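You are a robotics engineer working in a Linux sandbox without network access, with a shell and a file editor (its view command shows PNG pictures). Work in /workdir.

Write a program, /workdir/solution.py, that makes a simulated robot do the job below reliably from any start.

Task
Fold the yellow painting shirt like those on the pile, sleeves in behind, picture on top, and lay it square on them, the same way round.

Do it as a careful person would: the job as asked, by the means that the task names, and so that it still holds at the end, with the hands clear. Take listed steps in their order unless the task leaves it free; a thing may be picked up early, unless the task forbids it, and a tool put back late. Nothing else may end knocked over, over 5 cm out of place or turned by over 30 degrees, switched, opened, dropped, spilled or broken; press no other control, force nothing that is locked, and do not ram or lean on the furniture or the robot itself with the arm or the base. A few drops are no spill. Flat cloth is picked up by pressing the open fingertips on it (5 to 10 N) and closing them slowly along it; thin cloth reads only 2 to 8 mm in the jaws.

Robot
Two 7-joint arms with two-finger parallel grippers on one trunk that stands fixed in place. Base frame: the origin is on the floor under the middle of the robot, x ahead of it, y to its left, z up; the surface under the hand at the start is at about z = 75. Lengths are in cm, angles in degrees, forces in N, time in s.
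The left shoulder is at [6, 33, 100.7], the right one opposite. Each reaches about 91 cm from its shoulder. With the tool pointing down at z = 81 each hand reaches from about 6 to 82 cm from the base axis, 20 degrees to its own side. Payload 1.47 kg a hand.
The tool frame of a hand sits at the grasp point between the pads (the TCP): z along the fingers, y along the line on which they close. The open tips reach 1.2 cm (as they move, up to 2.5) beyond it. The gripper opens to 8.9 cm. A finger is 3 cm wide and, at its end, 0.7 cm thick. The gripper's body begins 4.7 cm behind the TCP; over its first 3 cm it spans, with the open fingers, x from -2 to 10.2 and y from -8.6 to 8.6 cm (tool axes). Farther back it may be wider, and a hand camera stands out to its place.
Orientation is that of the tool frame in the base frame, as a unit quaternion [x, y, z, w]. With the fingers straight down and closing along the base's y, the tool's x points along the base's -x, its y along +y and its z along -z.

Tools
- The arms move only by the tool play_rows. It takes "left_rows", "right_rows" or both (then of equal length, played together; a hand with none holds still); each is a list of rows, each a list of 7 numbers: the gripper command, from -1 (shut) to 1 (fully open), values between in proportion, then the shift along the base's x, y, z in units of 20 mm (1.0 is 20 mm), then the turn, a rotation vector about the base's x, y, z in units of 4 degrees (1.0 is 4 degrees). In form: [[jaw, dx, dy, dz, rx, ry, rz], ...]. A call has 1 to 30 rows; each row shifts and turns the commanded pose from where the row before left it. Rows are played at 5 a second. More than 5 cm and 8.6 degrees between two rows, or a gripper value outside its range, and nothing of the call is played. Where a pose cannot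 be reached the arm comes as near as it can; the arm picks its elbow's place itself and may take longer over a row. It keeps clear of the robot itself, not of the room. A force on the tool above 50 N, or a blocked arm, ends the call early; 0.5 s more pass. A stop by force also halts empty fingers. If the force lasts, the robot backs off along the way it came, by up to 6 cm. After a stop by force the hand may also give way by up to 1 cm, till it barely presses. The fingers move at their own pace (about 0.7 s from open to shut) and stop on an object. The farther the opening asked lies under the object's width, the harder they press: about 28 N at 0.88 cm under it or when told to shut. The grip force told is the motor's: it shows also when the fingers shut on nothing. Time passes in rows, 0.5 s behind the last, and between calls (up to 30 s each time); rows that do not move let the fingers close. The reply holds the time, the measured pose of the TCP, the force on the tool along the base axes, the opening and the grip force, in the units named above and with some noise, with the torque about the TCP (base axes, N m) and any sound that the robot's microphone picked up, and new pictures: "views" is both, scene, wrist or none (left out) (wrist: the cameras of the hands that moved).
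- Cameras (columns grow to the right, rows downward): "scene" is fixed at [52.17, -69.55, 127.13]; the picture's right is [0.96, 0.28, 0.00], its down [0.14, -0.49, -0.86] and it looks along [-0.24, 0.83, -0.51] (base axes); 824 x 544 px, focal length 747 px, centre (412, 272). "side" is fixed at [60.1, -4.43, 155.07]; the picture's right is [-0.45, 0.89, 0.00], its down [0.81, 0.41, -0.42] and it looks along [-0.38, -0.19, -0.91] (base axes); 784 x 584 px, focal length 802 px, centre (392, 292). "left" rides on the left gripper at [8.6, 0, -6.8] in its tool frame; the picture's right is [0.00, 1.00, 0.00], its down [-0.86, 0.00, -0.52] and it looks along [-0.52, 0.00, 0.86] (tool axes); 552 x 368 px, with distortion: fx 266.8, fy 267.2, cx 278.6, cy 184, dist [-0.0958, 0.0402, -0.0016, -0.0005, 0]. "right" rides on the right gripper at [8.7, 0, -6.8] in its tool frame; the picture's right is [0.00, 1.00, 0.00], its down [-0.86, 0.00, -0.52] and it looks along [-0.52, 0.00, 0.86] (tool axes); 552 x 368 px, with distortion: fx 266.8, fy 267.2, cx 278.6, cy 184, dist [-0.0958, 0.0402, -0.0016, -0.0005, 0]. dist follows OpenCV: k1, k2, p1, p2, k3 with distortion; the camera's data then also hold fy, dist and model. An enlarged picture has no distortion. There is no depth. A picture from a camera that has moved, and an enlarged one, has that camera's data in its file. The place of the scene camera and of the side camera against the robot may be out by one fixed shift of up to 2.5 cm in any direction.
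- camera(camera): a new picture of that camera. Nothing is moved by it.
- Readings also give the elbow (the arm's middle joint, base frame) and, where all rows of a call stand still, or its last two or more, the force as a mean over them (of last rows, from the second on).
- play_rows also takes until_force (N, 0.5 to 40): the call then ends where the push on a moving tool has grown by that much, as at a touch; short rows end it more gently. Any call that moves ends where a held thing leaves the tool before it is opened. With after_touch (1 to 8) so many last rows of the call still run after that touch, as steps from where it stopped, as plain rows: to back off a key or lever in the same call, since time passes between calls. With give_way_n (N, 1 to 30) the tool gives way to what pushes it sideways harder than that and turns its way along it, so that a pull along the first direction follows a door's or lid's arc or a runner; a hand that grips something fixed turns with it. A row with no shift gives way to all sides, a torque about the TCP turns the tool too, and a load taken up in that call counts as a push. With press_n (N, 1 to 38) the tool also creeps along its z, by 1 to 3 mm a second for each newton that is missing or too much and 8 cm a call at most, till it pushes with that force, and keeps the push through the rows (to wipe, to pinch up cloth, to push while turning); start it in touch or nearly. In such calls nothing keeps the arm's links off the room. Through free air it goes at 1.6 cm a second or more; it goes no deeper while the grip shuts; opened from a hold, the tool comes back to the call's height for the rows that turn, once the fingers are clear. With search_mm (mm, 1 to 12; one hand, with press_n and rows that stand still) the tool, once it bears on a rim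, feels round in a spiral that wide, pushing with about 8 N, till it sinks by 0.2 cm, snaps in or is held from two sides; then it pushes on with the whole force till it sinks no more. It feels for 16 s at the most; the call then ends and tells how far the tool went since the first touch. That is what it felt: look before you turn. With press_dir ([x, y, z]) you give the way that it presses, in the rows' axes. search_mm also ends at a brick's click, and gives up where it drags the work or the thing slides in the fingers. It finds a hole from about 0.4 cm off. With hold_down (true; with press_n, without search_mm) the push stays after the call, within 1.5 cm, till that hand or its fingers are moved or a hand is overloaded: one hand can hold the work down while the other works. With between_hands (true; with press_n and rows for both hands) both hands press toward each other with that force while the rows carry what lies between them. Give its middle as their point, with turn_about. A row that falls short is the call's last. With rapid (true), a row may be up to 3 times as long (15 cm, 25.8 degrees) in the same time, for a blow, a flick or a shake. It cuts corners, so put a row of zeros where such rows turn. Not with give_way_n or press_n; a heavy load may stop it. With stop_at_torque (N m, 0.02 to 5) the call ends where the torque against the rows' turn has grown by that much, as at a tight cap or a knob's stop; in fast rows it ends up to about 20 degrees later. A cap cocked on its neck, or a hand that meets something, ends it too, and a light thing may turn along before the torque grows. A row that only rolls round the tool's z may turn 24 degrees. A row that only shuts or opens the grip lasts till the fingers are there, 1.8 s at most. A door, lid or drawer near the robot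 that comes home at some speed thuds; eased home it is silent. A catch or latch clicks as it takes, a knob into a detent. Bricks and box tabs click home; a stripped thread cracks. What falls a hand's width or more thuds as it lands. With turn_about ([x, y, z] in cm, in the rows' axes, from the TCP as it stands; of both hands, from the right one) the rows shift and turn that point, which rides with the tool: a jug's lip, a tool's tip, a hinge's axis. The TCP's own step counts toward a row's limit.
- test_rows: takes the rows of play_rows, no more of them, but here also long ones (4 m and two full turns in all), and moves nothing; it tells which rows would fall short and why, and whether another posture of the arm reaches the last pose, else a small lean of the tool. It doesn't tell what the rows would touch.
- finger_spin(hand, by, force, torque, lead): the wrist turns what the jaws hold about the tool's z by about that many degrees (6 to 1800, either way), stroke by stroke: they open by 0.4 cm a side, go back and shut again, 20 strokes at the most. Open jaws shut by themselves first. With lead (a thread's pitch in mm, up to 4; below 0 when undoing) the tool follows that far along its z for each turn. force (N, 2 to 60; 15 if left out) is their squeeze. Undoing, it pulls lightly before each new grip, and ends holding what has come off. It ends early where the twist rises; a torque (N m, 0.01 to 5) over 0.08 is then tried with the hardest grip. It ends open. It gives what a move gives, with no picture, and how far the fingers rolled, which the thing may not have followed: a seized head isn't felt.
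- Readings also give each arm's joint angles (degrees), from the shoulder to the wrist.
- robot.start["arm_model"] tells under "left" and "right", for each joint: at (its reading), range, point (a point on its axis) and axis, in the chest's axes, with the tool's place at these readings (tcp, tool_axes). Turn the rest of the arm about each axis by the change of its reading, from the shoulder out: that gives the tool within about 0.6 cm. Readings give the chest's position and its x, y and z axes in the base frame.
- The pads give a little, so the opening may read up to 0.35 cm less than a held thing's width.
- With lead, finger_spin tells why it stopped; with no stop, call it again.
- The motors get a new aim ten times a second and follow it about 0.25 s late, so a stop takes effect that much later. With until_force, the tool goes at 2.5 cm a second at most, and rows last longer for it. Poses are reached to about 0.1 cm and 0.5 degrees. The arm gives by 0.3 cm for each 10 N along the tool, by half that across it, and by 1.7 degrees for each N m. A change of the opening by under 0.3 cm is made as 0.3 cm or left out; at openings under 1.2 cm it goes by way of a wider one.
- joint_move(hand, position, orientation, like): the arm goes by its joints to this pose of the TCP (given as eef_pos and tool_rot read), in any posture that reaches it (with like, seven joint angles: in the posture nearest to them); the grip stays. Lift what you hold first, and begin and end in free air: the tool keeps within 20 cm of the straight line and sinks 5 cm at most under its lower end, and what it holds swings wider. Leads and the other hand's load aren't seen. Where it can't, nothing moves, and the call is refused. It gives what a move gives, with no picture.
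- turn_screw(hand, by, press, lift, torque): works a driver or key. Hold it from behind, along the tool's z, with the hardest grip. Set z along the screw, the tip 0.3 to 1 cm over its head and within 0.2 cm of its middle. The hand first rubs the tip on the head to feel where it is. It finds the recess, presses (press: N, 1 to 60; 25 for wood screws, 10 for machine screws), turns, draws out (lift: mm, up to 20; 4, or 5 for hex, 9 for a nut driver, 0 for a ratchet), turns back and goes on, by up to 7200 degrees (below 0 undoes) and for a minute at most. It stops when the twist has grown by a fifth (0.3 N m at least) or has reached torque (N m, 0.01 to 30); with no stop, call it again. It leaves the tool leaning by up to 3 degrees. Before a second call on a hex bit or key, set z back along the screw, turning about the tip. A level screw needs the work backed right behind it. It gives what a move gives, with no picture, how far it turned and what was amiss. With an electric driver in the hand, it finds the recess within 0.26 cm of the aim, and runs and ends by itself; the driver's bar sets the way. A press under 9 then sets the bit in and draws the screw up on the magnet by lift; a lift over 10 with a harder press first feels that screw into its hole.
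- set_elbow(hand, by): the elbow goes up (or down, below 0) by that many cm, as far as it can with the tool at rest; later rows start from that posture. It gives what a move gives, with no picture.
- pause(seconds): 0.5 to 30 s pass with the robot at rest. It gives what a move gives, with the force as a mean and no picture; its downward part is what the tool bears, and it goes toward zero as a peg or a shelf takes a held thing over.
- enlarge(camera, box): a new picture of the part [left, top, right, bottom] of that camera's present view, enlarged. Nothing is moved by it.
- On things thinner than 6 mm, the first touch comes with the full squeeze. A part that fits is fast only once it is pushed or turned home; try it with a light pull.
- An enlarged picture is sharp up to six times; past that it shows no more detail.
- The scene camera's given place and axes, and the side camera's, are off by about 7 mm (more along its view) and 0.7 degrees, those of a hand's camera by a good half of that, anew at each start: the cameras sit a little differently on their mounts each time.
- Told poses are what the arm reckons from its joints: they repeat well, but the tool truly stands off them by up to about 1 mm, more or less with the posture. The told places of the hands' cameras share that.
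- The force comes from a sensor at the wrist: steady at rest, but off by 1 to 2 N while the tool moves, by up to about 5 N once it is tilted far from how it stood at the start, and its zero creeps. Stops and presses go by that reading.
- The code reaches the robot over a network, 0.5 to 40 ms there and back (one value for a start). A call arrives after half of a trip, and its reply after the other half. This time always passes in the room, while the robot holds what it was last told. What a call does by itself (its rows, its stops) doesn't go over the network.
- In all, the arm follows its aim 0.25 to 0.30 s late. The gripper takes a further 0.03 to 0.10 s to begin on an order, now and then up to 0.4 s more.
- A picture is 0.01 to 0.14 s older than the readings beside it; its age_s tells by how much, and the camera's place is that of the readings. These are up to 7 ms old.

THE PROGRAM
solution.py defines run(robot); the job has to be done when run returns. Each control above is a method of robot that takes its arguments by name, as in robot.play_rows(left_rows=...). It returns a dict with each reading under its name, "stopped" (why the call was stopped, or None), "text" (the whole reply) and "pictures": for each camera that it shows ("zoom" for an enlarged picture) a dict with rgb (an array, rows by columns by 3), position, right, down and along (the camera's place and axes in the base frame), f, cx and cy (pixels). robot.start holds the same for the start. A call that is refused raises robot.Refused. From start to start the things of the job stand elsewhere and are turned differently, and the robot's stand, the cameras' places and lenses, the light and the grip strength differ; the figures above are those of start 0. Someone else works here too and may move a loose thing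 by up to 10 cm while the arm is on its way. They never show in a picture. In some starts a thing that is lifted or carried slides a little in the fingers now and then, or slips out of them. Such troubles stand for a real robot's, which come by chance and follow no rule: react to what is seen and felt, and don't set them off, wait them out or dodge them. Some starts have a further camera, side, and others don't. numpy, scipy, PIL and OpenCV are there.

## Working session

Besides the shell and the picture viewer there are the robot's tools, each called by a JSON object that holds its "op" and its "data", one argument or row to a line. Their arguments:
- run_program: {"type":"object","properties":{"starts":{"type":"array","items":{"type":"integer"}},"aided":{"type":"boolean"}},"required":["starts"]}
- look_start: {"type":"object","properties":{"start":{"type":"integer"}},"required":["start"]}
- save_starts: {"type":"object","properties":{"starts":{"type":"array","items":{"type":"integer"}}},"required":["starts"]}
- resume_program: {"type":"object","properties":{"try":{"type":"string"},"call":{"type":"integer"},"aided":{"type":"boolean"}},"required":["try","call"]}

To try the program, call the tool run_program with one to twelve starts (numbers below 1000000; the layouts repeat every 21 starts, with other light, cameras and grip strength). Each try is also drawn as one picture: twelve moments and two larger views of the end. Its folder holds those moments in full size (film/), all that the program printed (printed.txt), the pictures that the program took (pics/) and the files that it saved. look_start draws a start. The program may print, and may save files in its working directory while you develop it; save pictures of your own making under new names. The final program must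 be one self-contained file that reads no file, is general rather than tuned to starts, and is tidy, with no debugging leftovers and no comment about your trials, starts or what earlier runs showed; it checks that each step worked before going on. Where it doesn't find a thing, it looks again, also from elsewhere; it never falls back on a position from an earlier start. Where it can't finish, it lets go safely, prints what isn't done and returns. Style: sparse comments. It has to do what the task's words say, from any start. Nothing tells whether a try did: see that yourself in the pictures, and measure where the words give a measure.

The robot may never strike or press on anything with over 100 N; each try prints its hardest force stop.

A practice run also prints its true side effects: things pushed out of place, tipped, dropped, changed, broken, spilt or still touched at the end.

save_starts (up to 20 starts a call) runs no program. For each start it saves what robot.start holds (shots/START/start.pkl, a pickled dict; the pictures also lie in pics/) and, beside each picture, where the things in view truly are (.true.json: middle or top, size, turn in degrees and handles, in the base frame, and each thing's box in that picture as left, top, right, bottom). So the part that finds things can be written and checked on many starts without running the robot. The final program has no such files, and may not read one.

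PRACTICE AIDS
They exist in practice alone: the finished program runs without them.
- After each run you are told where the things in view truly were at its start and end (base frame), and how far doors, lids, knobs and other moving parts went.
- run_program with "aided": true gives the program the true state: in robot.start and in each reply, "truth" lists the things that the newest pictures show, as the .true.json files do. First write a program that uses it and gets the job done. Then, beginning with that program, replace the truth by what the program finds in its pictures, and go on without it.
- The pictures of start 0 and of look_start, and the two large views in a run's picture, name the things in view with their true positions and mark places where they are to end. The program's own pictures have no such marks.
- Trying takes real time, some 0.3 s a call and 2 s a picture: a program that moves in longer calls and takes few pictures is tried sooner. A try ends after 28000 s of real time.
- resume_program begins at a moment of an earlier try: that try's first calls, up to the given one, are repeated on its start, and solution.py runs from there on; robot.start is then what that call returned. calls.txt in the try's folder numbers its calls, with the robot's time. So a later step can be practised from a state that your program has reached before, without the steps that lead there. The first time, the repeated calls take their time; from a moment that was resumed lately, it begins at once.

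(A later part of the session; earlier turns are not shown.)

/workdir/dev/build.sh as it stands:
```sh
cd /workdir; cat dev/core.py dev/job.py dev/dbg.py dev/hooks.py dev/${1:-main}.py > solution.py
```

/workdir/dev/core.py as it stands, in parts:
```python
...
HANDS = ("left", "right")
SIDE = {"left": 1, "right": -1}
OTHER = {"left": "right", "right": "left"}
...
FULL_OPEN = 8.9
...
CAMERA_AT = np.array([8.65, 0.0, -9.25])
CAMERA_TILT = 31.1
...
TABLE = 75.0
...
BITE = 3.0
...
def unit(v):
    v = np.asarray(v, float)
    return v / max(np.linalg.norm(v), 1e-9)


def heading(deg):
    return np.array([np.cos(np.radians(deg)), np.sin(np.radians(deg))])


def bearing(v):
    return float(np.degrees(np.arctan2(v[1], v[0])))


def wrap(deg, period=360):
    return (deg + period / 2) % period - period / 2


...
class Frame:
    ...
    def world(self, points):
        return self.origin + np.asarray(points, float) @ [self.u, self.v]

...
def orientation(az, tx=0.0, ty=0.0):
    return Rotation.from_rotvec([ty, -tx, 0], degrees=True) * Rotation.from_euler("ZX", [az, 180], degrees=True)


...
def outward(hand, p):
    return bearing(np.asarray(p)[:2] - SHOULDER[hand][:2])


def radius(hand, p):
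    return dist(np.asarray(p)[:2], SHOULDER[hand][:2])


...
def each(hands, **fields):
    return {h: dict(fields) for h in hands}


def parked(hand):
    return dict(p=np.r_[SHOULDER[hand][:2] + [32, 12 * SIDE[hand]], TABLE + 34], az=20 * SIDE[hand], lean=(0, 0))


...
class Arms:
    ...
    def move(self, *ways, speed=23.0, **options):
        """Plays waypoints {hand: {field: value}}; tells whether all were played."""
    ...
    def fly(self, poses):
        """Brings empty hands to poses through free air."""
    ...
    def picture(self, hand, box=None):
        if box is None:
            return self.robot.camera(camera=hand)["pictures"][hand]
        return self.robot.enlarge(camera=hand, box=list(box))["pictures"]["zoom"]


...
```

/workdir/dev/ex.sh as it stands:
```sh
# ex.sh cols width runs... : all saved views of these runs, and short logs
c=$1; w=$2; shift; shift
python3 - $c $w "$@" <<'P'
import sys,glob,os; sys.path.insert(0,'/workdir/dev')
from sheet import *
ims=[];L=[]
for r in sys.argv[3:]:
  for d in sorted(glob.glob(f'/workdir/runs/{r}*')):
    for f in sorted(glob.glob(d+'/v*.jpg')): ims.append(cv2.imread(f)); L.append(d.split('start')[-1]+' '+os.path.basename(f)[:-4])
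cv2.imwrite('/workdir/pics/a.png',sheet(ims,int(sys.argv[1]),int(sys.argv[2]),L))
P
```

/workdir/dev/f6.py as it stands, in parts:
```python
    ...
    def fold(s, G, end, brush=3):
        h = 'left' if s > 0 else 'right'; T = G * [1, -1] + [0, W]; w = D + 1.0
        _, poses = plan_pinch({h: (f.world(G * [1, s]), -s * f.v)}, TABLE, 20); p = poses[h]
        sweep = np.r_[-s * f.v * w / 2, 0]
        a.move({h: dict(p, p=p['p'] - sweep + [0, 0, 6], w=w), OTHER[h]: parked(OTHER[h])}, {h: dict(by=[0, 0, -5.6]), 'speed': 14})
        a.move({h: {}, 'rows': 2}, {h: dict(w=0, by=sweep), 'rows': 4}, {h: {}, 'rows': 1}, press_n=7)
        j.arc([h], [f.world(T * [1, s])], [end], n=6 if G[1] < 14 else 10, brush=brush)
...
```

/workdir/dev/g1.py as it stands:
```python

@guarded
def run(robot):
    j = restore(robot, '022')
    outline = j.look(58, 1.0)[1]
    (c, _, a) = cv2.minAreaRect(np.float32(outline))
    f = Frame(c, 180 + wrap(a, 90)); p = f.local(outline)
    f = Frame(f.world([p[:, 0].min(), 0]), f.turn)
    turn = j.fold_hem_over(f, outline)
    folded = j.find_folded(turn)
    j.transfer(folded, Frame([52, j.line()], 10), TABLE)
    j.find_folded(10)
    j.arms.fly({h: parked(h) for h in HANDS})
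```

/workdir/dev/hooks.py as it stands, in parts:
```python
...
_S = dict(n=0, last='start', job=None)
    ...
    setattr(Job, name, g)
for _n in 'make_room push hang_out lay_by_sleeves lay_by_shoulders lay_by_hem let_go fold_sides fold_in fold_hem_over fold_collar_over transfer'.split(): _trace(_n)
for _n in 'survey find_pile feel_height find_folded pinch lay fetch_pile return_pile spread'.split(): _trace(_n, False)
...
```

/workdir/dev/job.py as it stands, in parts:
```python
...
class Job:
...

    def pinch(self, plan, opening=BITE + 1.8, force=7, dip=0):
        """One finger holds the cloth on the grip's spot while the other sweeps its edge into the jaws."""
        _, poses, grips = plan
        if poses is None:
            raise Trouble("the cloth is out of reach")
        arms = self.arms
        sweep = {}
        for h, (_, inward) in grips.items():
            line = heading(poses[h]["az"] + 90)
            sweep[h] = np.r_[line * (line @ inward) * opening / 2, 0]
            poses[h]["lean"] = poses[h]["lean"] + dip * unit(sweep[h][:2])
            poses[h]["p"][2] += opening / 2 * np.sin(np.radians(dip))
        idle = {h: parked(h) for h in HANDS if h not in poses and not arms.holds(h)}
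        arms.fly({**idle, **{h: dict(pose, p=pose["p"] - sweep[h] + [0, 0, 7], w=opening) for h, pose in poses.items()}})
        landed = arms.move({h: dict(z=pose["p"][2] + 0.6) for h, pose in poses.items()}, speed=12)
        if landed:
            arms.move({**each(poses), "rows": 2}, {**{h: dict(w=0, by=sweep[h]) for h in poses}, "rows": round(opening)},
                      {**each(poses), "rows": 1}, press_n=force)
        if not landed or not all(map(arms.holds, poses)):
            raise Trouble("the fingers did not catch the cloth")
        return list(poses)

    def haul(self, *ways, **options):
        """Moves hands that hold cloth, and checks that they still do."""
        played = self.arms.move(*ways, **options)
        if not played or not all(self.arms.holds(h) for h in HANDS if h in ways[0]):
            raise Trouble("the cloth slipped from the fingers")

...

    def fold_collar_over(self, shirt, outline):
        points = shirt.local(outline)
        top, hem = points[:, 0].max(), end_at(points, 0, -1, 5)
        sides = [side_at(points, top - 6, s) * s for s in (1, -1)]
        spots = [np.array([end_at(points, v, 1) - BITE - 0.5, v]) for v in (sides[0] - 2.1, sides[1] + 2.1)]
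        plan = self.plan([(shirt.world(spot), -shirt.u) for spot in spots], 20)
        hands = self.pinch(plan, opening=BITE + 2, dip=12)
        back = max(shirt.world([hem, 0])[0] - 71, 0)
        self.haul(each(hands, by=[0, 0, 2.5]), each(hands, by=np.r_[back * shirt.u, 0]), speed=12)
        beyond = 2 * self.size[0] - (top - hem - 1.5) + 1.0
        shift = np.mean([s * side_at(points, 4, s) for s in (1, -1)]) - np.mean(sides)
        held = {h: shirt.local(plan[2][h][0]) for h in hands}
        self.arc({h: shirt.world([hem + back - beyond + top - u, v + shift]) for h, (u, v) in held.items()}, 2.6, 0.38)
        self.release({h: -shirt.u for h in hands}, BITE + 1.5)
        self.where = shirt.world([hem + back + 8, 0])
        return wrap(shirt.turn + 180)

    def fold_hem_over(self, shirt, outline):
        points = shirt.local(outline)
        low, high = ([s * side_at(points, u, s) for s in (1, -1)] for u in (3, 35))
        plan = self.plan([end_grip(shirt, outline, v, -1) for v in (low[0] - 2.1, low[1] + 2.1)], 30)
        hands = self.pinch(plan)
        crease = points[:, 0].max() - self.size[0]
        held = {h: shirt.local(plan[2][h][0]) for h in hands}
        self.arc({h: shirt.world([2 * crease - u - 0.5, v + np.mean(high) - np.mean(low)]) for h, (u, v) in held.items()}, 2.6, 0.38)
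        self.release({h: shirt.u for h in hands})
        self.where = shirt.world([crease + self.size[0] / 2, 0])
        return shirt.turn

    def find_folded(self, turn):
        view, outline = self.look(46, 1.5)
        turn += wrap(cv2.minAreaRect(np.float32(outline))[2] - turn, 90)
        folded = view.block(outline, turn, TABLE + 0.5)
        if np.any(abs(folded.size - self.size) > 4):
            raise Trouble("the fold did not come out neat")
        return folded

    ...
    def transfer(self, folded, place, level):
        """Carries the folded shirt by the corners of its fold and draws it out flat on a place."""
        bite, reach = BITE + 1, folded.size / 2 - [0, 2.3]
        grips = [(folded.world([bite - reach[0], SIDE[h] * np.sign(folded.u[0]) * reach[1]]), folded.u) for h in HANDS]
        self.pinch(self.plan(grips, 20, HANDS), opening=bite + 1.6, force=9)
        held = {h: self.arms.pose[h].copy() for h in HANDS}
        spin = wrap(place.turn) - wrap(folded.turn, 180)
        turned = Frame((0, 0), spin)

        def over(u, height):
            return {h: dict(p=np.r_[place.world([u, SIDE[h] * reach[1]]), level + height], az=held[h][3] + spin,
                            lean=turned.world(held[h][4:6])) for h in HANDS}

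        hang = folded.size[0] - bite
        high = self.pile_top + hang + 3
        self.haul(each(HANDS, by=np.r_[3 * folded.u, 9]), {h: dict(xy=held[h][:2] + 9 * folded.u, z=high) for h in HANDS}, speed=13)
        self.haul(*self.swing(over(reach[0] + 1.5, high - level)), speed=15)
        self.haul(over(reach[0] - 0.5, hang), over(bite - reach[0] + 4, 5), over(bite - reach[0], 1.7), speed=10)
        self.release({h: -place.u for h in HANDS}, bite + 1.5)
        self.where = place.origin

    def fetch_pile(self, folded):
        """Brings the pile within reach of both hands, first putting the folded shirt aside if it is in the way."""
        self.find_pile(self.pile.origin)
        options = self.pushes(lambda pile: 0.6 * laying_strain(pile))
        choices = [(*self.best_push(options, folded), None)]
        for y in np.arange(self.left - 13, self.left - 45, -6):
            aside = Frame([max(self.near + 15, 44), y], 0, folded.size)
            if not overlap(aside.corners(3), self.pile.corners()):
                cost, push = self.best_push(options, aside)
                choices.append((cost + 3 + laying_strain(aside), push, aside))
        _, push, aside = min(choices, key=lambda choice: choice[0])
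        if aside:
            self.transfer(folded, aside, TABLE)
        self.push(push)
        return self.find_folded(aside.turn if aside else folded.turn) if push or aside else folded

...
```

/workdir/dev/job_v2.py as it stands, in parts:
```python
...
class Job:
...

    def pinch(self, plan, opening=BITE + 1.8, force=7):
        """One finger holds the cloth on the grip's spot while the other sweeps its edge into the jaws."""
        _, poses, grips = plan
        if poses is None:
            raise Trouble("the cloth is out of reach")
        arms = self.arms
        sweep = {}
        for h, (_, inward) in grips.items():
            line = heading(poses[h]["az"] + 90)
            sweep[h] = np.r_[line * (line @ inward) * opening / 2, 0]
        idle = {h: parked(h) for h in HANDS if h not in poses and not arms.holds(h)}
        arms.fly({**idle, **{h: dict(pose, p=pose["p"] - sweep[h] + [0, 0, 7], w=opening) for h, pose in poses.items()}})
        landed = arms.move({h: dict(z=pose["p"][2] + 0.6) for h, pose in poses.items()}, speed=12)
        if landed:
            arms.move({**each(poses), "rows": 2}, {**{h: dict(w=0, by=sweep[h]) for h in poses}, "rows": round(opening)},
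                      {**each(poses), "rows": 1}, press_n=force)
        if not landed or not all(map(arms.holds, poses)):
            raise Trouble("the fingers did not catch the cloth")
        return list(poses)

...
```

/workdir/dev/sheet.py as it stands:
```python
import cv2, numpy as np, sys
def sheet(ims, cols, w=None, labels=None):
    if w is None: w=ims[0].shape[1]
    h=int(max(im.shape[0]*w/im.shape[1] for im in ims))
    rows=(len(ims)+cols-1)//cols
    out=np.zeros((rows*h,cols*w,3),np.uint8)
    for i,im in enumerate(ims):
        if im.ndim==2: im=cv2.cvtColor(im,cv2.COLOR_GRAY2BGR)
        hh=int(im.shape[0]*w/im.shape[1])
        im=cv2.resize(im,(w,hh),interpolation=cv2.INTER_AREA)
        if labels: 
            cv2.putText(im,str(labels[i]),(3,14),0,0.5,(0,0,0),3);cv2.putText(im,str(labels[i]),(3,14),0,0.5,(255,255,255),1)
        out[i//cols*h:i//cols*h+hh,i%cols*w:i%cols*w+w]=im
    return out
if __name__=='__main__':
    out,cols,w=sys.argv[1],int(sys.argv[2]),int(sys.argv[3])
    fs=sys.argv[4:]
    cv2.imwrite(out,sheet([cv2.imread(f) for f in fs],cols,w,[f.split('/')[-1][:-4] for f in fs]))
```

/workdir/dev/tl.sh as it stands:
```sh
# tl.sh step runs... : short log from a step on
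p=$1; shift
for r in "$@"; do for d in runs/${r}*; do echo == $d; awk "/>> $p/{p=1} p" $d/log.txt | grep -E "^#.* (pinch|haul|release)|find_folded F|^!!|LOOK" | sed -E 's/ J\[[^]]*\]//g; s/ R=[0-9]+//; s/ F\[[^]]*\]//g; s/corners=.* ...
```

```bash
cd /workdir; sh dev/ex.sh 6 330 036 037 038 039; sh dev/tl.sh fold_collar 036 037 038 039 | grep -vE "haul|release"
```

```text
== runs/036_start11
#4 pinch t=207.4(+1.2,3r) |l [33.5 22.3 79. ] e=0.1 w=5.01 |r [32.7  9.7 78.5] e=0.0 w=5.01 
#5 pinch t=209.5(+2.1,8r) |l [35.9 22.1 78.2] e=0.7 w=0.0 |r [35.2 10.4 77.9] e=0.6 w=0.48 
!! TROUBLE pinch the fingers did not catch the cloth
== runs/037_start7
#4 pinch t=205.5(+1.9,3r) |l [33.8  9.8 78.9] e=0.1 w=4.99 |r [33.7 -3.5 78.5] e=0.0 w=4.95 
#5 pinch t=207.7(+2.2,8r) |l [36.5  9.7 78. ] e=0.9 w=0.2 |r [36.6 -3.4 77.8] e=0.9 w=0.35 
LOOK v02_fold_collar_over call 10 top_z=78.9 
<< find_folded F([64.6  2.7],0,[23.4 19.4]
#12 pinch t=222.5(+1.1,3r) |l [54.1 10.1 78.4] e=0.2 w=5.66 |r [54.  -4.8 78.1] e=0.1 w=5.62 
#13 pinch t=224.9(+2.4,9r) |l [57.   9.9 78.4] e=0.2 w=0.86 |r [57.  -4.7 78.2] e=0.2 w=0.74 
LOOK v03_transfer call 19 top_z=78.2 
<< find_folded F([50.6  2.5],17,[23.  19.4]
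== runs/038_start2
#4 pinch t=253.9(+1.1,3r) |l [37.9 -2.4 78.9] e=0.0 w=5.0 |r [ 37.6 -16.3  78.5] e=0.0 w=5.0 
#5 pinch t=256.1(+2.2,8r) |l [40.5 -3.5 77.9] e=1.1 w=0.0 |r [ 40.5 -16.2  77.7] e=0.8 w=0.37 
!! TROUBLE pinch the fingers did not catch the cloth
== runs/039_start18
#4 pinch t=207.4(+2.0,3r) |l [33.2  2.  78.5] e=0.0 w=5.03 |r [ 34.2 -11.9  78.8] e=0.1 w=4.99 
#5 pinch t=209.5(+2.1,8r) |l [35.8  1.2 77.9] e=0.8 w=0.39 |r [ 37.  -11.6  78. ] e=0.8 w=0.31 
LOOK v02_fold_collar_over call 10 top_z=79.8 
<< find_folded F([63.3 -5. ],5,[21.1 19.4]
#12 pinch t=223.3(+1.1,3r) |l [53.3  1.5 78.2] e=0.2 w=5.58 |r [ 54.7 -13.2  78.3] e=0.0 w=5.58 
#13 pinch t=225.7(+2.4,9r) |l [56.2  1.6 78.4] e=0.2 w=0.82 |r [ 57.5 -12.8  78.3] e=0.2 w=0.7 
LOOK v03_transfer call 21 top_z=78.5 
<< find_folded F([49.4 -4.3],15,[21.9 20.8]
```

View /workdir/pics/a.png

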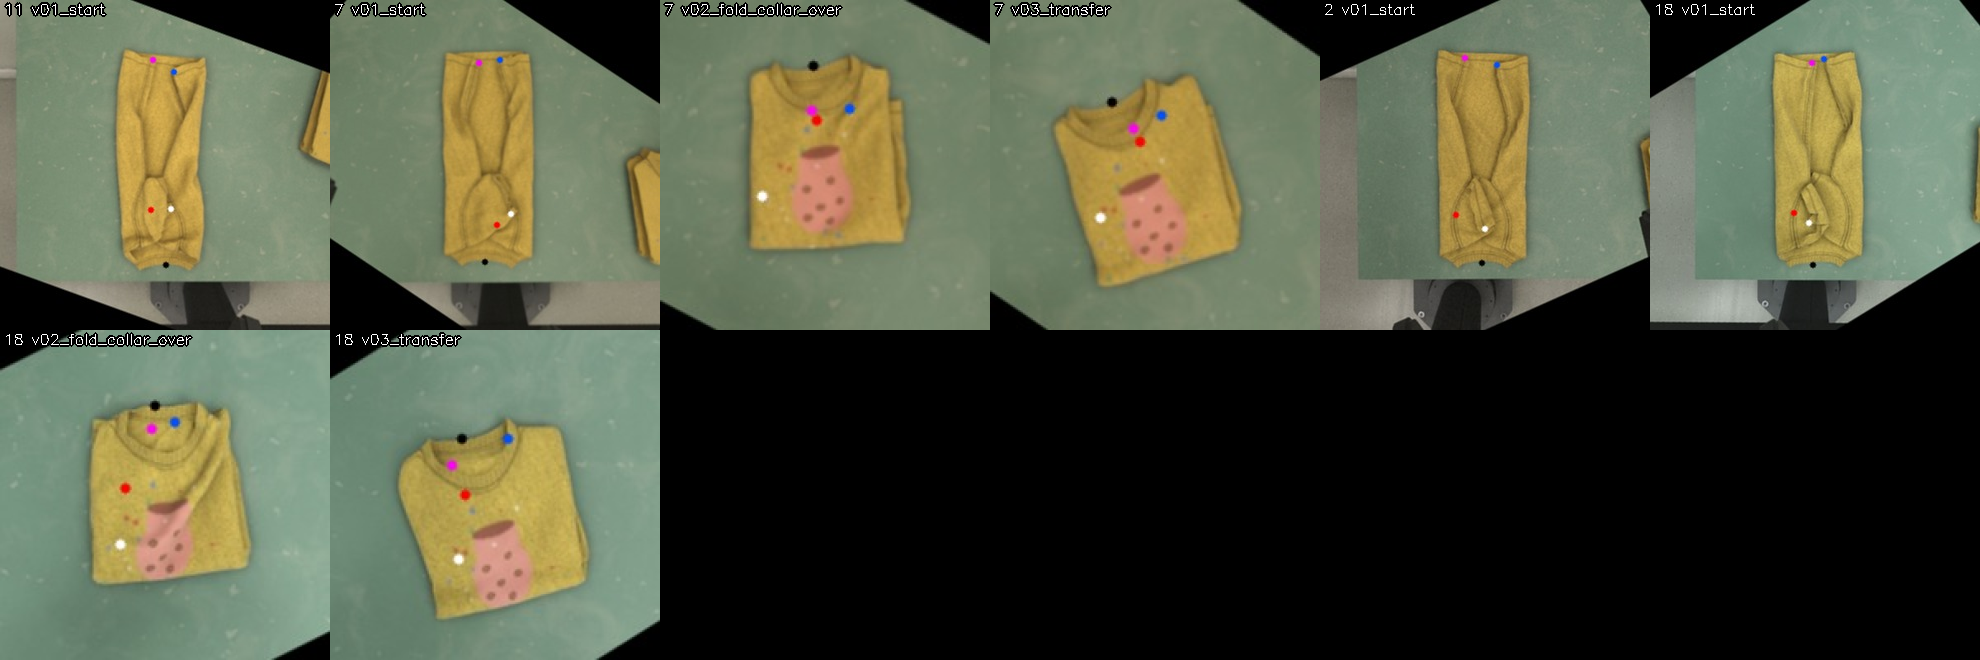

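```bash
cd /workdir; sh dev/tl.sh fold_hem 023 024 025 026 035 | grep -E "==|find_folded"; python3 - <<'E'
s=open('dev/job.py').read()
s=s.replace('''        self.haul(each(HANDS, by=np.r_[3 * folded.u, 9]), {h: dict(xy=held[h][:2] + 9 * folded.u, z=high) for h in HANDS}, speed=13)
''','''        self.haul(each(HANDS, by=np.r_[-3 * folded.u, 5]), {h: dict(xy=held[h][:2] - 5 * folded.u, z=high) for h in HANDS}, speed=13)
''')
open('dev/job.py','w').write(s)
g=open('dev/g1.py').read().replace("    j.arms.fly({h: parked(h) for h in HANDS})\n","")
open('dev/g1.py','w').write(g)
E
sh dev/build.sh g1
```

```text
== runs/023_start11
<< find_folded F([43.1 16.8],180,[21.8 18.4]
<< find_folded F([49.1 15.8],10,[24.  18.6]
== runs/024_start7
<< find_folded F([44.   3.7],181,[22.2 18.7]
<< find_folded F([50.6  1.7],7,[23.7 20.8]
== runs/025_start9
<< find_folded F([38.2  0.8],183,[23.2 20.4]
<< find_folded F([52.4  0.6],13,[25.2 21.9]
== runs/026_start2
<< find_folded F([ 48.1 -10. ],180,[21.6 19.4]
<< find_folded F([ 50.8 -10.2],14,[23.7 19.7]
== runs/035_start7
<< find_folded F([44.2  3.6],180,[22.4 18.6]
<< find_folded F([51.2  2.5],12,[24.1 20.2]
```

{"op": "resume_program", "data": {
  "try": "022_start11",
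  "call": 94,
  "aided": true
}}

```text
start 11: the program ran to its end; ended at 243 s after 20 calls; force stops 0; side effects: none; picture: runs/040_start11/film.png
truly, at the start (base frame, cm): yellow painting shirt middle [59.0, 11.9, 77.6], its own corners (two of the hem, then the upper outer ends) [[60.9, 12.0, 75.1], [55.5, 16.0, 75.1], [52.2, 18.5, 75.5], [67.9, 7.6, 75.1]], the middle of its top edge [54.6, 22.5, 75.1], 24% lying open; folded painting shirt middle [62.6, -22.8, 78.1], turned -106.0 degrees; folded painting shirt middle [63.5, -22.7, 76.0], turned -108.0 degrees
truly, at the end (base frame, cm): yellow painting shirt middle [47.0, 14.9, 76.6], its own corners (two of the hem, then the upper outer ends) [[53.2, 21.3, 76.1], [53.5, 10.7, 75.1], [49.3, 19.3, 76.6], [50.6, 13.4, 75.6]], the middle of its top edge [59.5, 15.6, 75.2], 28% lying open
```

{"op": "resume_program", "data": {
  "try": "022_start7",
  "call": 92,
  "aided": true
}}

```text
start 7: the program ran to its end; ended at 235 s after 18 calls; force stops 0; side effects: none; picture: runs/041_start7/film.png
truly, at the start (base frame, cm): yellow painting shirt middle [51.5, 2.8, 77.6], its own corners (two of the hem, then the upper outer ends) [[53.2, 2.1, 75.1], [50.0, 7.9, 75.1], [47.9, 11.6, 75.5], [57.9, -4.8, 75.1]], the middle of its top edge [51.8, 14.3, 75.1], 24% lying open; folded painting shirt middle [45.2, -34.8, 78.1], turned -83.0 degrees; folded painting shirt middle [46.4, -33.9, 76.0], turned -85.0 degrees
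truly, at the end (base frame, cm): yellow painting shirt middle [50.0, 1.9, 76.5], its own corners (two of the hem, then the upper outer ends) [[56.8, 10.0, 75.3], [56.5, -1.2, 75.4], [55.4, 1.5, 75.9], [53.7, -1.0, 76.3]], the middle of its top edge [62.4, 4.4, 75.2], 30% lying open; folded painting shirt middle [45.2, -34.8, 78.1], turned -83.0 degrees; folded painting shirt middle [46.4, -33.9, 76.0], turned -85.0 degrees
```

{"op": "resume_program", "data": {
  "try": "022_start2",
  "call": 109,
  "aided": true
}}

```text
start 2: the program ran to its end; ended at 290 s after 20 calls; force stops 0; side effects: none; picture: runs/042_start2/film.png
truly, at the start (base frame, cm): yellow painting shirt middle [65.3, -19.6, 77.6], its own corners (two of the hem, then the upper outer ends) [[66.7, -20.9, 75.1], [65.4, -14.3, 75.1], [64.6, -10.2, 75.5], [69.0, -28.8, 75.1]], the middle of its top edge [69.1, -8.8, 75.1], 24% lying open; folded painting shirt middle [53.4, -51.9, 78.1], turned -82.0 degrees; folded painting shirt middle [54.5, -50.9, 76.0], turned -85.0 degrees
truly, at the end (base frame, cm): yellow painting shirt middle [49.9, -10.1, 76.4], its own corners (two of the hem, then the upper outer ends) [[56.9, 0.2, 75.7], [56.8, -15.2, 75.2], [52.3, -4.7, 77.3], [56.2, -8.9, 75.4]], the middle of its top edge [61.3, -8.0, 75.2], 30% lying open
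```

{"op": "resume_program", "data": {
  "try": "022_start18",
  "call": 92,
  "aided": true
}}

```text
start 18: the program ran to its end; ended at 240 s after 18 calls; force stops 0; side effects: none; picture: runs/043_start18/film.png
truly, at the start (base frame, cm): yellow painting shirt middle [59.8, -12.2, 77.6], its own corners (two of the hem, then the upper outer ends) [[61.7, -12.5, 75.1], [57.2, -7.6, 75.1], [54.3, -4.5, 75.5], [67.8, -18.0, 75.1]], the middle of its top edge [57.4, -1.0, 75.1], 24% lying open; folded painting shirt middle [50.5, -45.3, 78.1], turned -92.0 degrees; folded painting shirt middle [51.5, -45.2, 76.0], turned -95.0 degrees
truly, at the end (base frame, cm): yellow painting shirt middle [46.9, -4.2, 76.6], its own corners (two of the hem, then the upper outer ends) [[52.4, 1.1, 75.5], [53.6, -7.9, 75.2], [50.5, 0.3, 77.7], [51.2, -1.8, 75.9]], the middle of its top edge [59.5, -2.0, 75.2], 29% lying open
```

```bash
cd /workdir; sh dev/ex.sh 6 330 040 041 042 043; sh dev/tl.sh fold_hem 040 041 042 043 | grep -vE "haul|release|w=[4-6]"
```

```text
== runs/040_start11
#5 pinch t=209.8(+2.2,8r) |l [72.7 22.6 77.8] e=0.4 w=0.48 |r [71.   9.3 78.2] e=0.6 w=0.23 
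LOOK v02_fold_hem_over call 11 top_z=80.0 
<< find_folded F([43.1 16.8],180,[22.2 18.4]
#14 pinch t=229.1(+2.3,9r) |l [50.6 23.7 78.3] e=0.4 w=0.72 |r [50.5  9.9 78.4] e=0.3 w=0.85 
LOOK v03_transfer call 20 top_z=79.6 
<< find_folded F([48.7 15. ],9,[24.5 19.6]
== runs/041_start7
#5 pinch t=206.5(+2.1,8r) |l [72.5  9.9 78. ] e=0.2 w=0.31 |r [72.7 -3.1 78. ] e=0.5 w=0.23 
LOOK v02_fold_hem_over call 9 top_z=79.3 
<< find_folded F([44.1  3.4],182,[22.5 18.5]
#12 pinch t=221.4(+2.4,9r) |l [51.3 10.3 78.3] e=0.3 w=0.7 |r [51.9 -3.2 78.3] e=0.3 w=0.86 
LOOK v03_transfer call 18 top_z=79.0 
<< find_folded F([51.2  2.1],12,[24.5 19.3]
== runs/042_start2
#5 pinch t=257.5(+2.2,8r) |l [77.2 -2.6 78. ] e=1.0 w=0.37 |r [ 76.5 -16.6  78.1] e=0.5 w=0.2 
LOOK v02_fold_hem_over call 11 top_z=79.2 
<< find_folded F([47.9 -9.9],180,[21.6 19.6]
#14 pinch t=275.0(+2.3,9r) |l [55.  -2.5 78.3] e=0.3 w=0.71 |r [ 55.  -17.3  78.3] e=0.4 w=0.75 
LOOK v03_transfer call 20 top_z=78.8 
<< find_folded F([50.7 -9.8],12,[23.1 20.8]
== runs/043_start18
#5 pinch t=209.4(+2.1,8r) |l [72.2  1.5 78.2] e=0.5 w=0.35 |r [ 72.3 -10.8  78. ] e=0.4 w=0.31 
LOOK v02_fold_hem_over call 9 top_z=79.8 
<< find_folded F([43.8 -4.8],182,[22.5 18.3]
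#12 pinch t=225.4(+2.3,9r) |l [51.2  2.3 78.3] e=0.4 w=0.7 |r [ 51.6 -11.2  78.2] e=0.4 w=0.7 
LOOK v03_transfer call 18 top_z=79.4 
<< find_folded F([48.7 -4.4],9,[23.8 19.9]
```

View /workdir/pics/a.png

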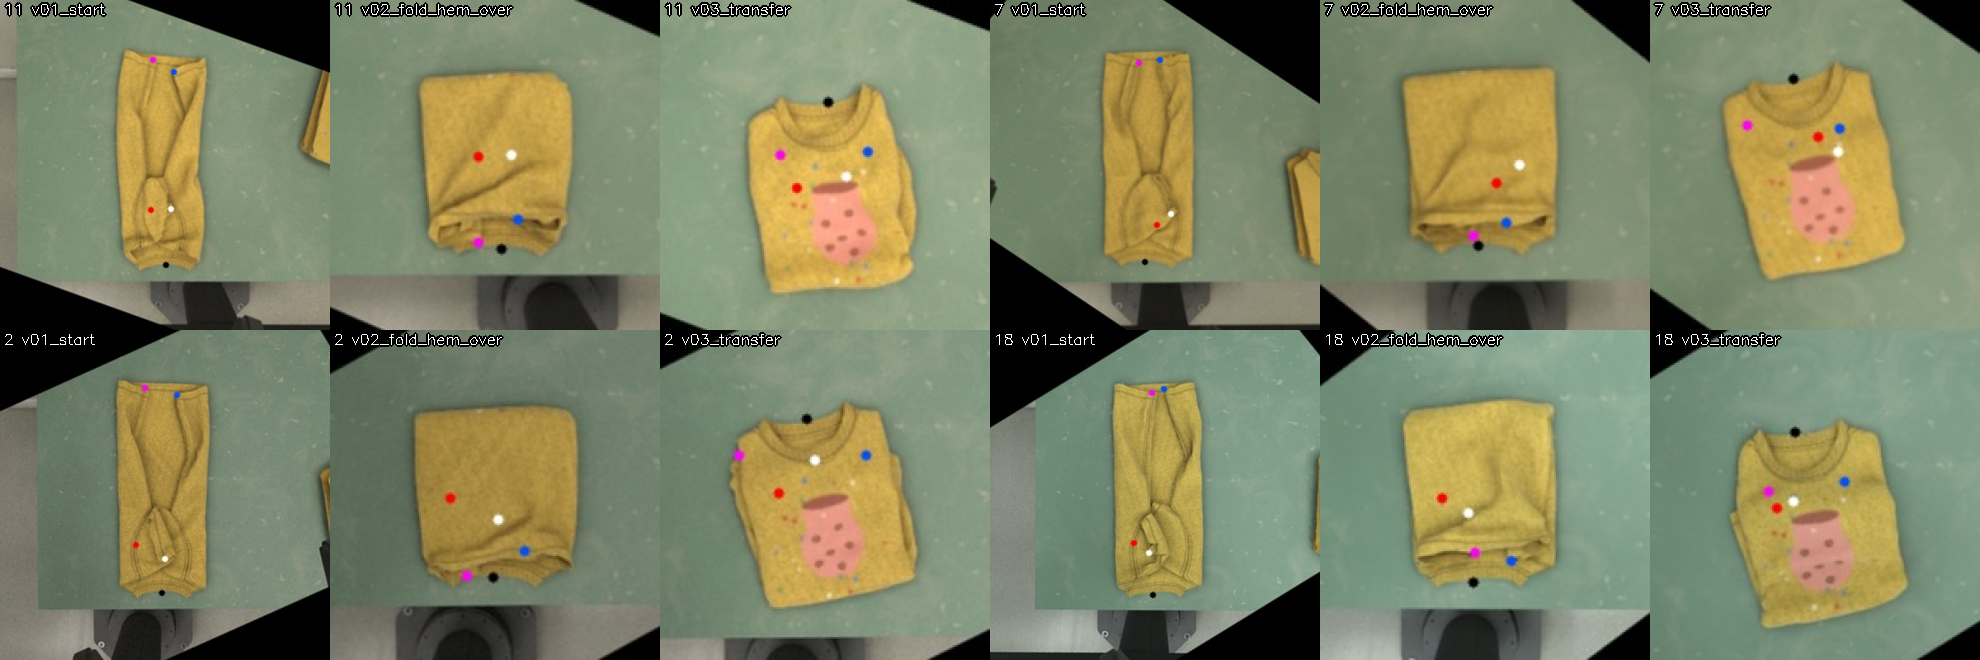

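```bash
cd /workdir; python3 - <<'E'
s=open('dev/job.py').read()
a=s.index("    def fold_collar_over"); b=s.index("    def fold_hem_over")
s=s[:a]+s[b:]
s=s.replace("crease = points[:, 0].max() - self.size[0]\n","crease = points[:, 0].max() - self.size[0] + 1.2\n").replace("(low[0] - 2.1, low[1] + 2.1)","(low[0] - 1.8, low[1] + 1.8)")
s=s.replace("def pinch(self, plan, opening=BITE + 1.8, force=7, dip=0):","def pinch(self, plan, opening=BITE + 1.8, force=7):")
s=s.replace('''            poses[h]["lean"] = poses[h]["lean"] + dip * unit(sweep[h][:2])
            poses[h]["p"][2] += opening / 2 * np.sin(np.radians(dip))
''','')
s=s.replace('''    def fetch_pile(''','''    def pat(self, place, level):
        """Presses the air out of the folded shirt where its sleeves lie."""
        hand = min(HANDS, key=lambda h: radius(h, place.origin))
        out = outward(hand, place.origin)
        az = out + wrap(place.turn + 90 - out, 180)
        self.arms.fly({hand: dict(p=np.r_[place.world([2, -4]), level + 7], az=az, lean=(0, 0), w=4.5)})
        for v in (-4, 0, 4):
            self.arms.move({hand: dict(p=np.r_[place.world([2, v]), level + 5.5])}, {hand: dict(z=level + 1.3), "speed": 8},
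                           {hand: {}, "rows": 2}, {hand: dict(z=level + 5.5), "speed": 10})

    def fetch_pile(''')
open('dev/job.py','w').write(s)
h=open('dev/hooks.py').read().replace("fold_hem_over fold_collar_over transfer","fold_hem_over transfer pat")
open('dev/hooks.py','w').write(h)
g=open('dev/g1.py').read().replace("    j.find_folded(10)\n","    j.pat(j.find_folded(10), TABLE)\n    j.find_folded(10)\n")
open('dev/g4.py','w').write(g)
E
sh dev/build.sh g4
```

```text
(no output)
```

{"op": "resume_program", "data": {
  "try": "022_start11",
  "call": 94,
  "aided": true
}}

```text
start 11: the program ran to its end; ended at 254 s after 26 calls; force stops 0; side effects: none; picture: runs/044_start11/film.png
truly, at the start (base frame, cm): yellow painting shirt middle [59.0, 11.9, 77.6], its own corners (two of the hem, then the upper outer ends) [[60.9, 12.0, 75.1], [55.5, 16.0, 75.1], [52.2, 18.5, 75.5], [67.9, 7.6, 75.1]], the middle of its top edge [54.6, 22.5, 75.1], 24% lying open; folded painting shirt middle [62.6, -22.8, 78.1], turned -106.0 degrees; folded painting shirt middle [63.5, -22.7, 76.0], turned -108.0 degrees
truly, at the end (base frame, cm): yellow painting shirt middle [48.1, 15.2, 76.5], its own corners (two of the hem, then the upper outer ends) [[55.6, 21.5, 75.4], [56.6, 13.2, 75.2], [49.7, 18.7, 76.7], [49.4, 12.9, 76.5]], the middle of its top edge [60.3, 16.5, 75.2], 27% lying open
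```

{"op": "resume_program", "data": {
  "try": "022_start18",
  "call": 92,
  "aided": true
}}

```text
start 18: the program ran to its end; ended at 246 s after 24 calls; force stops 0; side effects: none; picture: runs/045_start18/film.png
truly, at the start (base frame, cm): yellow painting shirt middle [59.8, -12.2, 77.6], its own corners (two of the hem, then the upper outer ends) [[61.7, -12.5, 75.1], [57.2, -7.6, 75.1], [54.3, -4.5, 75.5], [67.8, -18.0, 75.1]], the middle of its top edge [57.4, -1.0, 75.1], 24% lying open; folded painting shirt middle [50.5, -45.3, 78.1], turned -92.0 degrees; folded painting shirt middle [51.5, -45.2, 76.0], turned -95.0 degrees
truly, at the end (base frame, cm): yellow painting shirt middle [46.5, -4.3, 76.4], its own corners (two of the hem, then the upper outer ends) [[54.0, -0.5, 75.4], [53.2, -6.4, 75.9], [49.4, 0.2, 76.6], [51.0, -2.1, 76.4]], the middle of its top edge [58.7, -2.0, 75.2], 27% lying open
```

```bash
cd /workdir; sh dev/ex.sh 4 450 044 045; sh dev/tl.sh fold_hem 044 045 | grep -vE "haul|release|w=[4-6]"; grep " pat " runs/044*/log.txt | cut -c1-120
```

```text
== runs/044_start11
#5 pinch t=210.4(+2.2,8r) |l [72.8 22.9 77.8] e=0.4 w=0.44 |r [71.   9.3 78.3] e=0.5 w=0.2 
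LOOK v02_fold_hem_over call 11 top_z=80.0 
<< find_folded F([42.2 16.5],183,[21.6 18.4]
#14 pinch t=230.0(+2.4,9r) |l [48.8 23.7 78.3] e=0.3 w=0.72 |r [49.8 10.  78.4] e=0.4 w=0.81 
LOOK v03_transfer call 20 top_z=79.5 
<< find_folded F([49.5 15.6],12,[23.2 17.6]
LOOK v04_pat call 26 top_z=78.8 
<< find_folded F([49.6 15.5],12,[23.7 17.9]
== runs/045_start18
#5 pinch t=208.8(+2.2,8r) |l [72.2  1.9 78.2] e=0.5 w=0.39 |r [ 72.3 -11.1  77.9] e=0.3 w=0.23 
LOOK v02_fold_hem_over call 9 top_z=79.4 
<< find_folded F([43.1 -5.2],181,[21.3 18.2]
#12 pinch t=222.8(+2.4,9r) |l [49.9  1.6 78.4] e=0.4 w=0.74 |r [ 50.2 -11.8  78.2] e=0.4 w=0.82 
LOOK v03_transfer call 18 top_z=79.6 
<< find_folded F([48.3 -4.7],11,[22.9 18.4]
LOOK v04_pat call 24 top_z=79.6 
<< find_folded F([48.4 -4.8],11,[22.9 18.4]
>> pat call 20 (F([49.5 15.6],12,[23.2 17.6]),75.0)
#22 pat t=247.9(+2.4,9r) R=106 |l [52.3 12.2 82.9] e=0.1 F[ 0.   0.1 -0.2] w=4.49 J[42,19,-19,119,9,44,-60] 
#23 pat t=250.2(+2.3,9r) R=111 |l [51.5 16.  82.9] e=0.1 F[ 0.3  0.1 -0.1] w=4.49 J[39,15,-19,124,7,42,-62] 
#24 pat t=252.6(+2.4,9r) R=116 |l [50.6 19.9 83. ] e=0.1 F[ 0.  -0.1  0. ] w=4.49 J[36,11,-20,128,6,41,-67] 
```

View /workdir/pics/a.png

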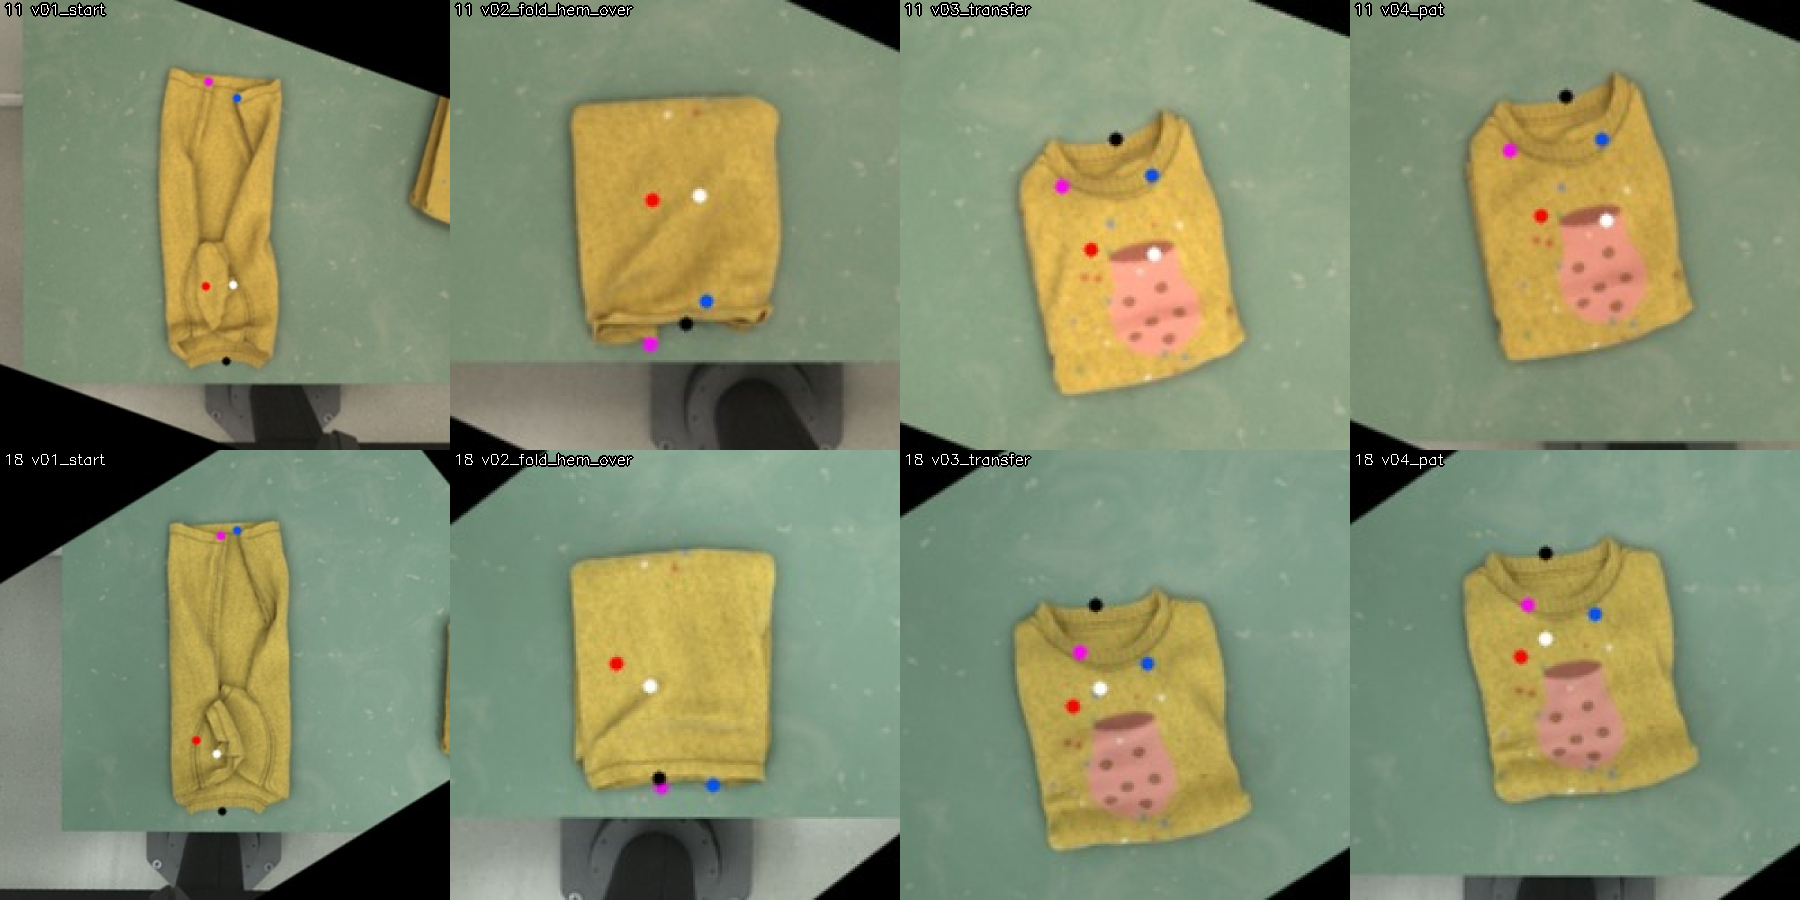

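```bash
cd /workdir; python3 - <<'E'
s=open('dev/job.py').read()
a=s.index("    def pat("); b=s.index("    def fetch_pile(")
s=s[:a]+'''    def pat(self, place, level):
        """Pats the folded shirt flat over its sleeves and along its fold."""
        hand = min(HANDS, key=lambda h: radius(h, place.origin))
        out = outward(hand, place.origin)
        spots = [(place.world([u, v]), depth) for u, depth in ((2, 1.5), (-8.5, 1.0)) for v in (-2, 2)]
        self.arms.fly({hand: dict(p=np.r_[spots[0][0], level + 7], az=out + wrap(place.turn - out, 180), lean=(0, 0), w=7)})
        for spot, depth in spots:
            self.arms.move({hand: dict(p=np.r_[spot, level + 5.5])}, {hand: dict(z=level + depth), "speed": 8},
                           {hand: {}, "rows": 2}, {hand: dict(z=level + 5.5), "speed": 12})

'''+s[b:]
open('dev/job.py','w').write(s)
g=open('dev/g4.py').read()
g+='''    side(j, 's2')
'''
g=g.replace("    j.pat(j.find_folded(10), TABLE)\n","    f = j.find_folded(10); side(j, 's1'); j.pat(f, TABLE)\n")
g='''
def side(j, name):
    h = 'left' if j.where[1] < 5 else 'right'
    at = np.r_[j.where + [-3, 28 * SIDE[h]], TABLE + 16]
    d = np.r_[j.where, TABLE + 1] - at; az = bearing(d); pitch = np.degrees(np.arctan2(np.hypot(*d[:2]), -d[2]))
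    lean = heading(az) * min(pitch + CAMERA_TILT - 12, 72)
    j.arms.fly({h: dict(p=at - orientation(az, *lean).apply(CAMERA_AT) + [0, 0, 3], az=az, lean=lean, w=FULL_OPEN), OTHER[h]: parked(OTHER[h])})
    cv2.imwrite(f"v{_S['n']:02d}_z{name}.jpg", j.arms.picture(h, (126, 0, 426, 300))['rgb'][..., ::-1])
    j.arms.move({h: dict(by=[0, 0, 12])})
'''+g
open('dev/g4.py','w').write(g)
E
sh dev/build.sh g4
```

```text
(no output)
```

{"op": "resume_program", "data": {
  "try": "022_start7",
  "call": 92,
  "aided": true
}}

```text
start 7: the program ran to its end; ended at 261 s after 33 calls; force stops 0; side effects: none; picture: runs/046_start7/film.png
truly, at the start (base frame, cm): yellow painting shirt middle [51.5, 2.8, 77.6], its own corners (two of the hem, then the upper outer ends) [[53.2, 2.1, 75.1], [50.0, 7.9, 75.1], [47.9, 11.6, 75.5], [57.9, -4.8, 75.1]], the middle of its top edge [51.8, 14.3, 75.1], 24% lying open; folded painting shirt middle [45.2, -34.8, 78.1], turned -83.0 degrees; folded painting shirt middle [46.4, -33.9, 76.0], turned -85.0 degrees
truly, at the end (base frame, cm): yellow painting shirt middle [46.3, 1.4, 76.4], its own corners (two of the hem, then the upper outer ends) [[53.8, 9.4, 75.5], [55.3, -1.1, 75.4], [51.2, 0.9, 76.3], [49.0, -2.9, 76.6]], the middle of its top edge [57.1, 4.8, 75.2], 27% lying open; folded painting shirt middle [45.2, -34.8, 78.1], turned -83.0 degrees; folded painting shirt middle [46.4, -33.9, 76.0], turned -85.0 degrees
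```

{"op": "resume_program", "data": {
  "try": "022_start18",
  "call": 92,
  "aided": true
}}

```text
start 18: the program ran to its end; ended at 267 s after 33 calls; force stops 0; side effects: none; picture: runs/047_start18/film.png
truly, at the start (base frame, cm): yellow painting shirt middle [59.8, -12.2, 77.6], its own corners (two of the hem, then the upper outer ends) [[61.7, -12.5, 75.1], [57.2, -7.6, 75.1], [54.3, -4.5, 75.5], [67.8, -18.0, 75.1]], the middle of its top edge [57.4, -1.0, 75.1], 24% lying open; folded painting shirt middle [50.5, -45.3, 78.1], turned -92.0 degrees; folded painting shirt middle [51.5, -45.2, 76.0], turned -95.0 degrees
truly, at the end (base frame, cm): yellow painting shirt middle [49.0, -3.7, 76.5], its own corners (two of the hem, then the upper outer ends) [[55.8, 1.3, 75.4], [57.1, -8.2, 75.1], [50.8, 0.8, 76.5], [52.7, -1.5, 76.4]], the middle of its top edge [60.9, -1.6, 75.2], 28% lying open; folded painting shirt middle [50.5, -45.3, 78.1], turned -93.0 degrees; folded painting shirt middle [51.5, -45.2, 76.0], turned -95.0 degrees
```

```bash
cd /workdir; sh dev/ex.sh 6 330 046 047; sh dev/tl.sh fold_hem 046 047 | grep -vE "haul|release|w=[4-6]"
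```

```text
== runs/046_start7
#5 pinch t=207.0(+2.1,8r) |l [72.5 10.1 78. ] e=0.4 w=0.35 |r [72.7 -3.4 78. ] e=0.7 w=0.27 
LOOK v02_fold_hem_over call 9 top_z=79.0 
<< find_folded F([42.8  3.2],183,[21.7 18.5]
#12 pinch t=222.3(+2.4,9r) |l [49.5 10.4 78.3] e=0.3 w=0.82 |r [50.3 -3.2 78.2] e=0.3 w=0.86 
LOOK v03_transfer call 18 top_z=79.4 
<< find_folded F([47.3  1.7],17,[22.  18.6]
LOOK v04_pat call 30 top_z=78.7 
<< find_folded F([47.2  1.7],17,[22.7 18.6]
== runs/047_start18
#5 pinch t=208.8(+2.2,8r) |l [72.2  1.9 78.2] e=0.5 w=0.39 |r [ 72.3 -11.1  77.9] e=0.3 w=0.23 
LOOK v02_fold_hem_over call 9 top_z=80.0 
<< find_folded F([43.  -4.9],182,[20.8 18.3]
#12 pinch t=223.6(+2.4,9r) |l [49.5  2.1 78.3] e=0.3 w=0.74 |r [ 50.  -11.5  78.2] e=0.4 w=0.7 
LOOK v03_transfer call 18 top_z=79.0 
<< find_folded F([50.6 -4.2],14,[23.3 19.3]
LOOK v04_pat call 30 top_z=78.9 
<< find_folded F([50.7 -4.1],14,[23.4 19.4]
```

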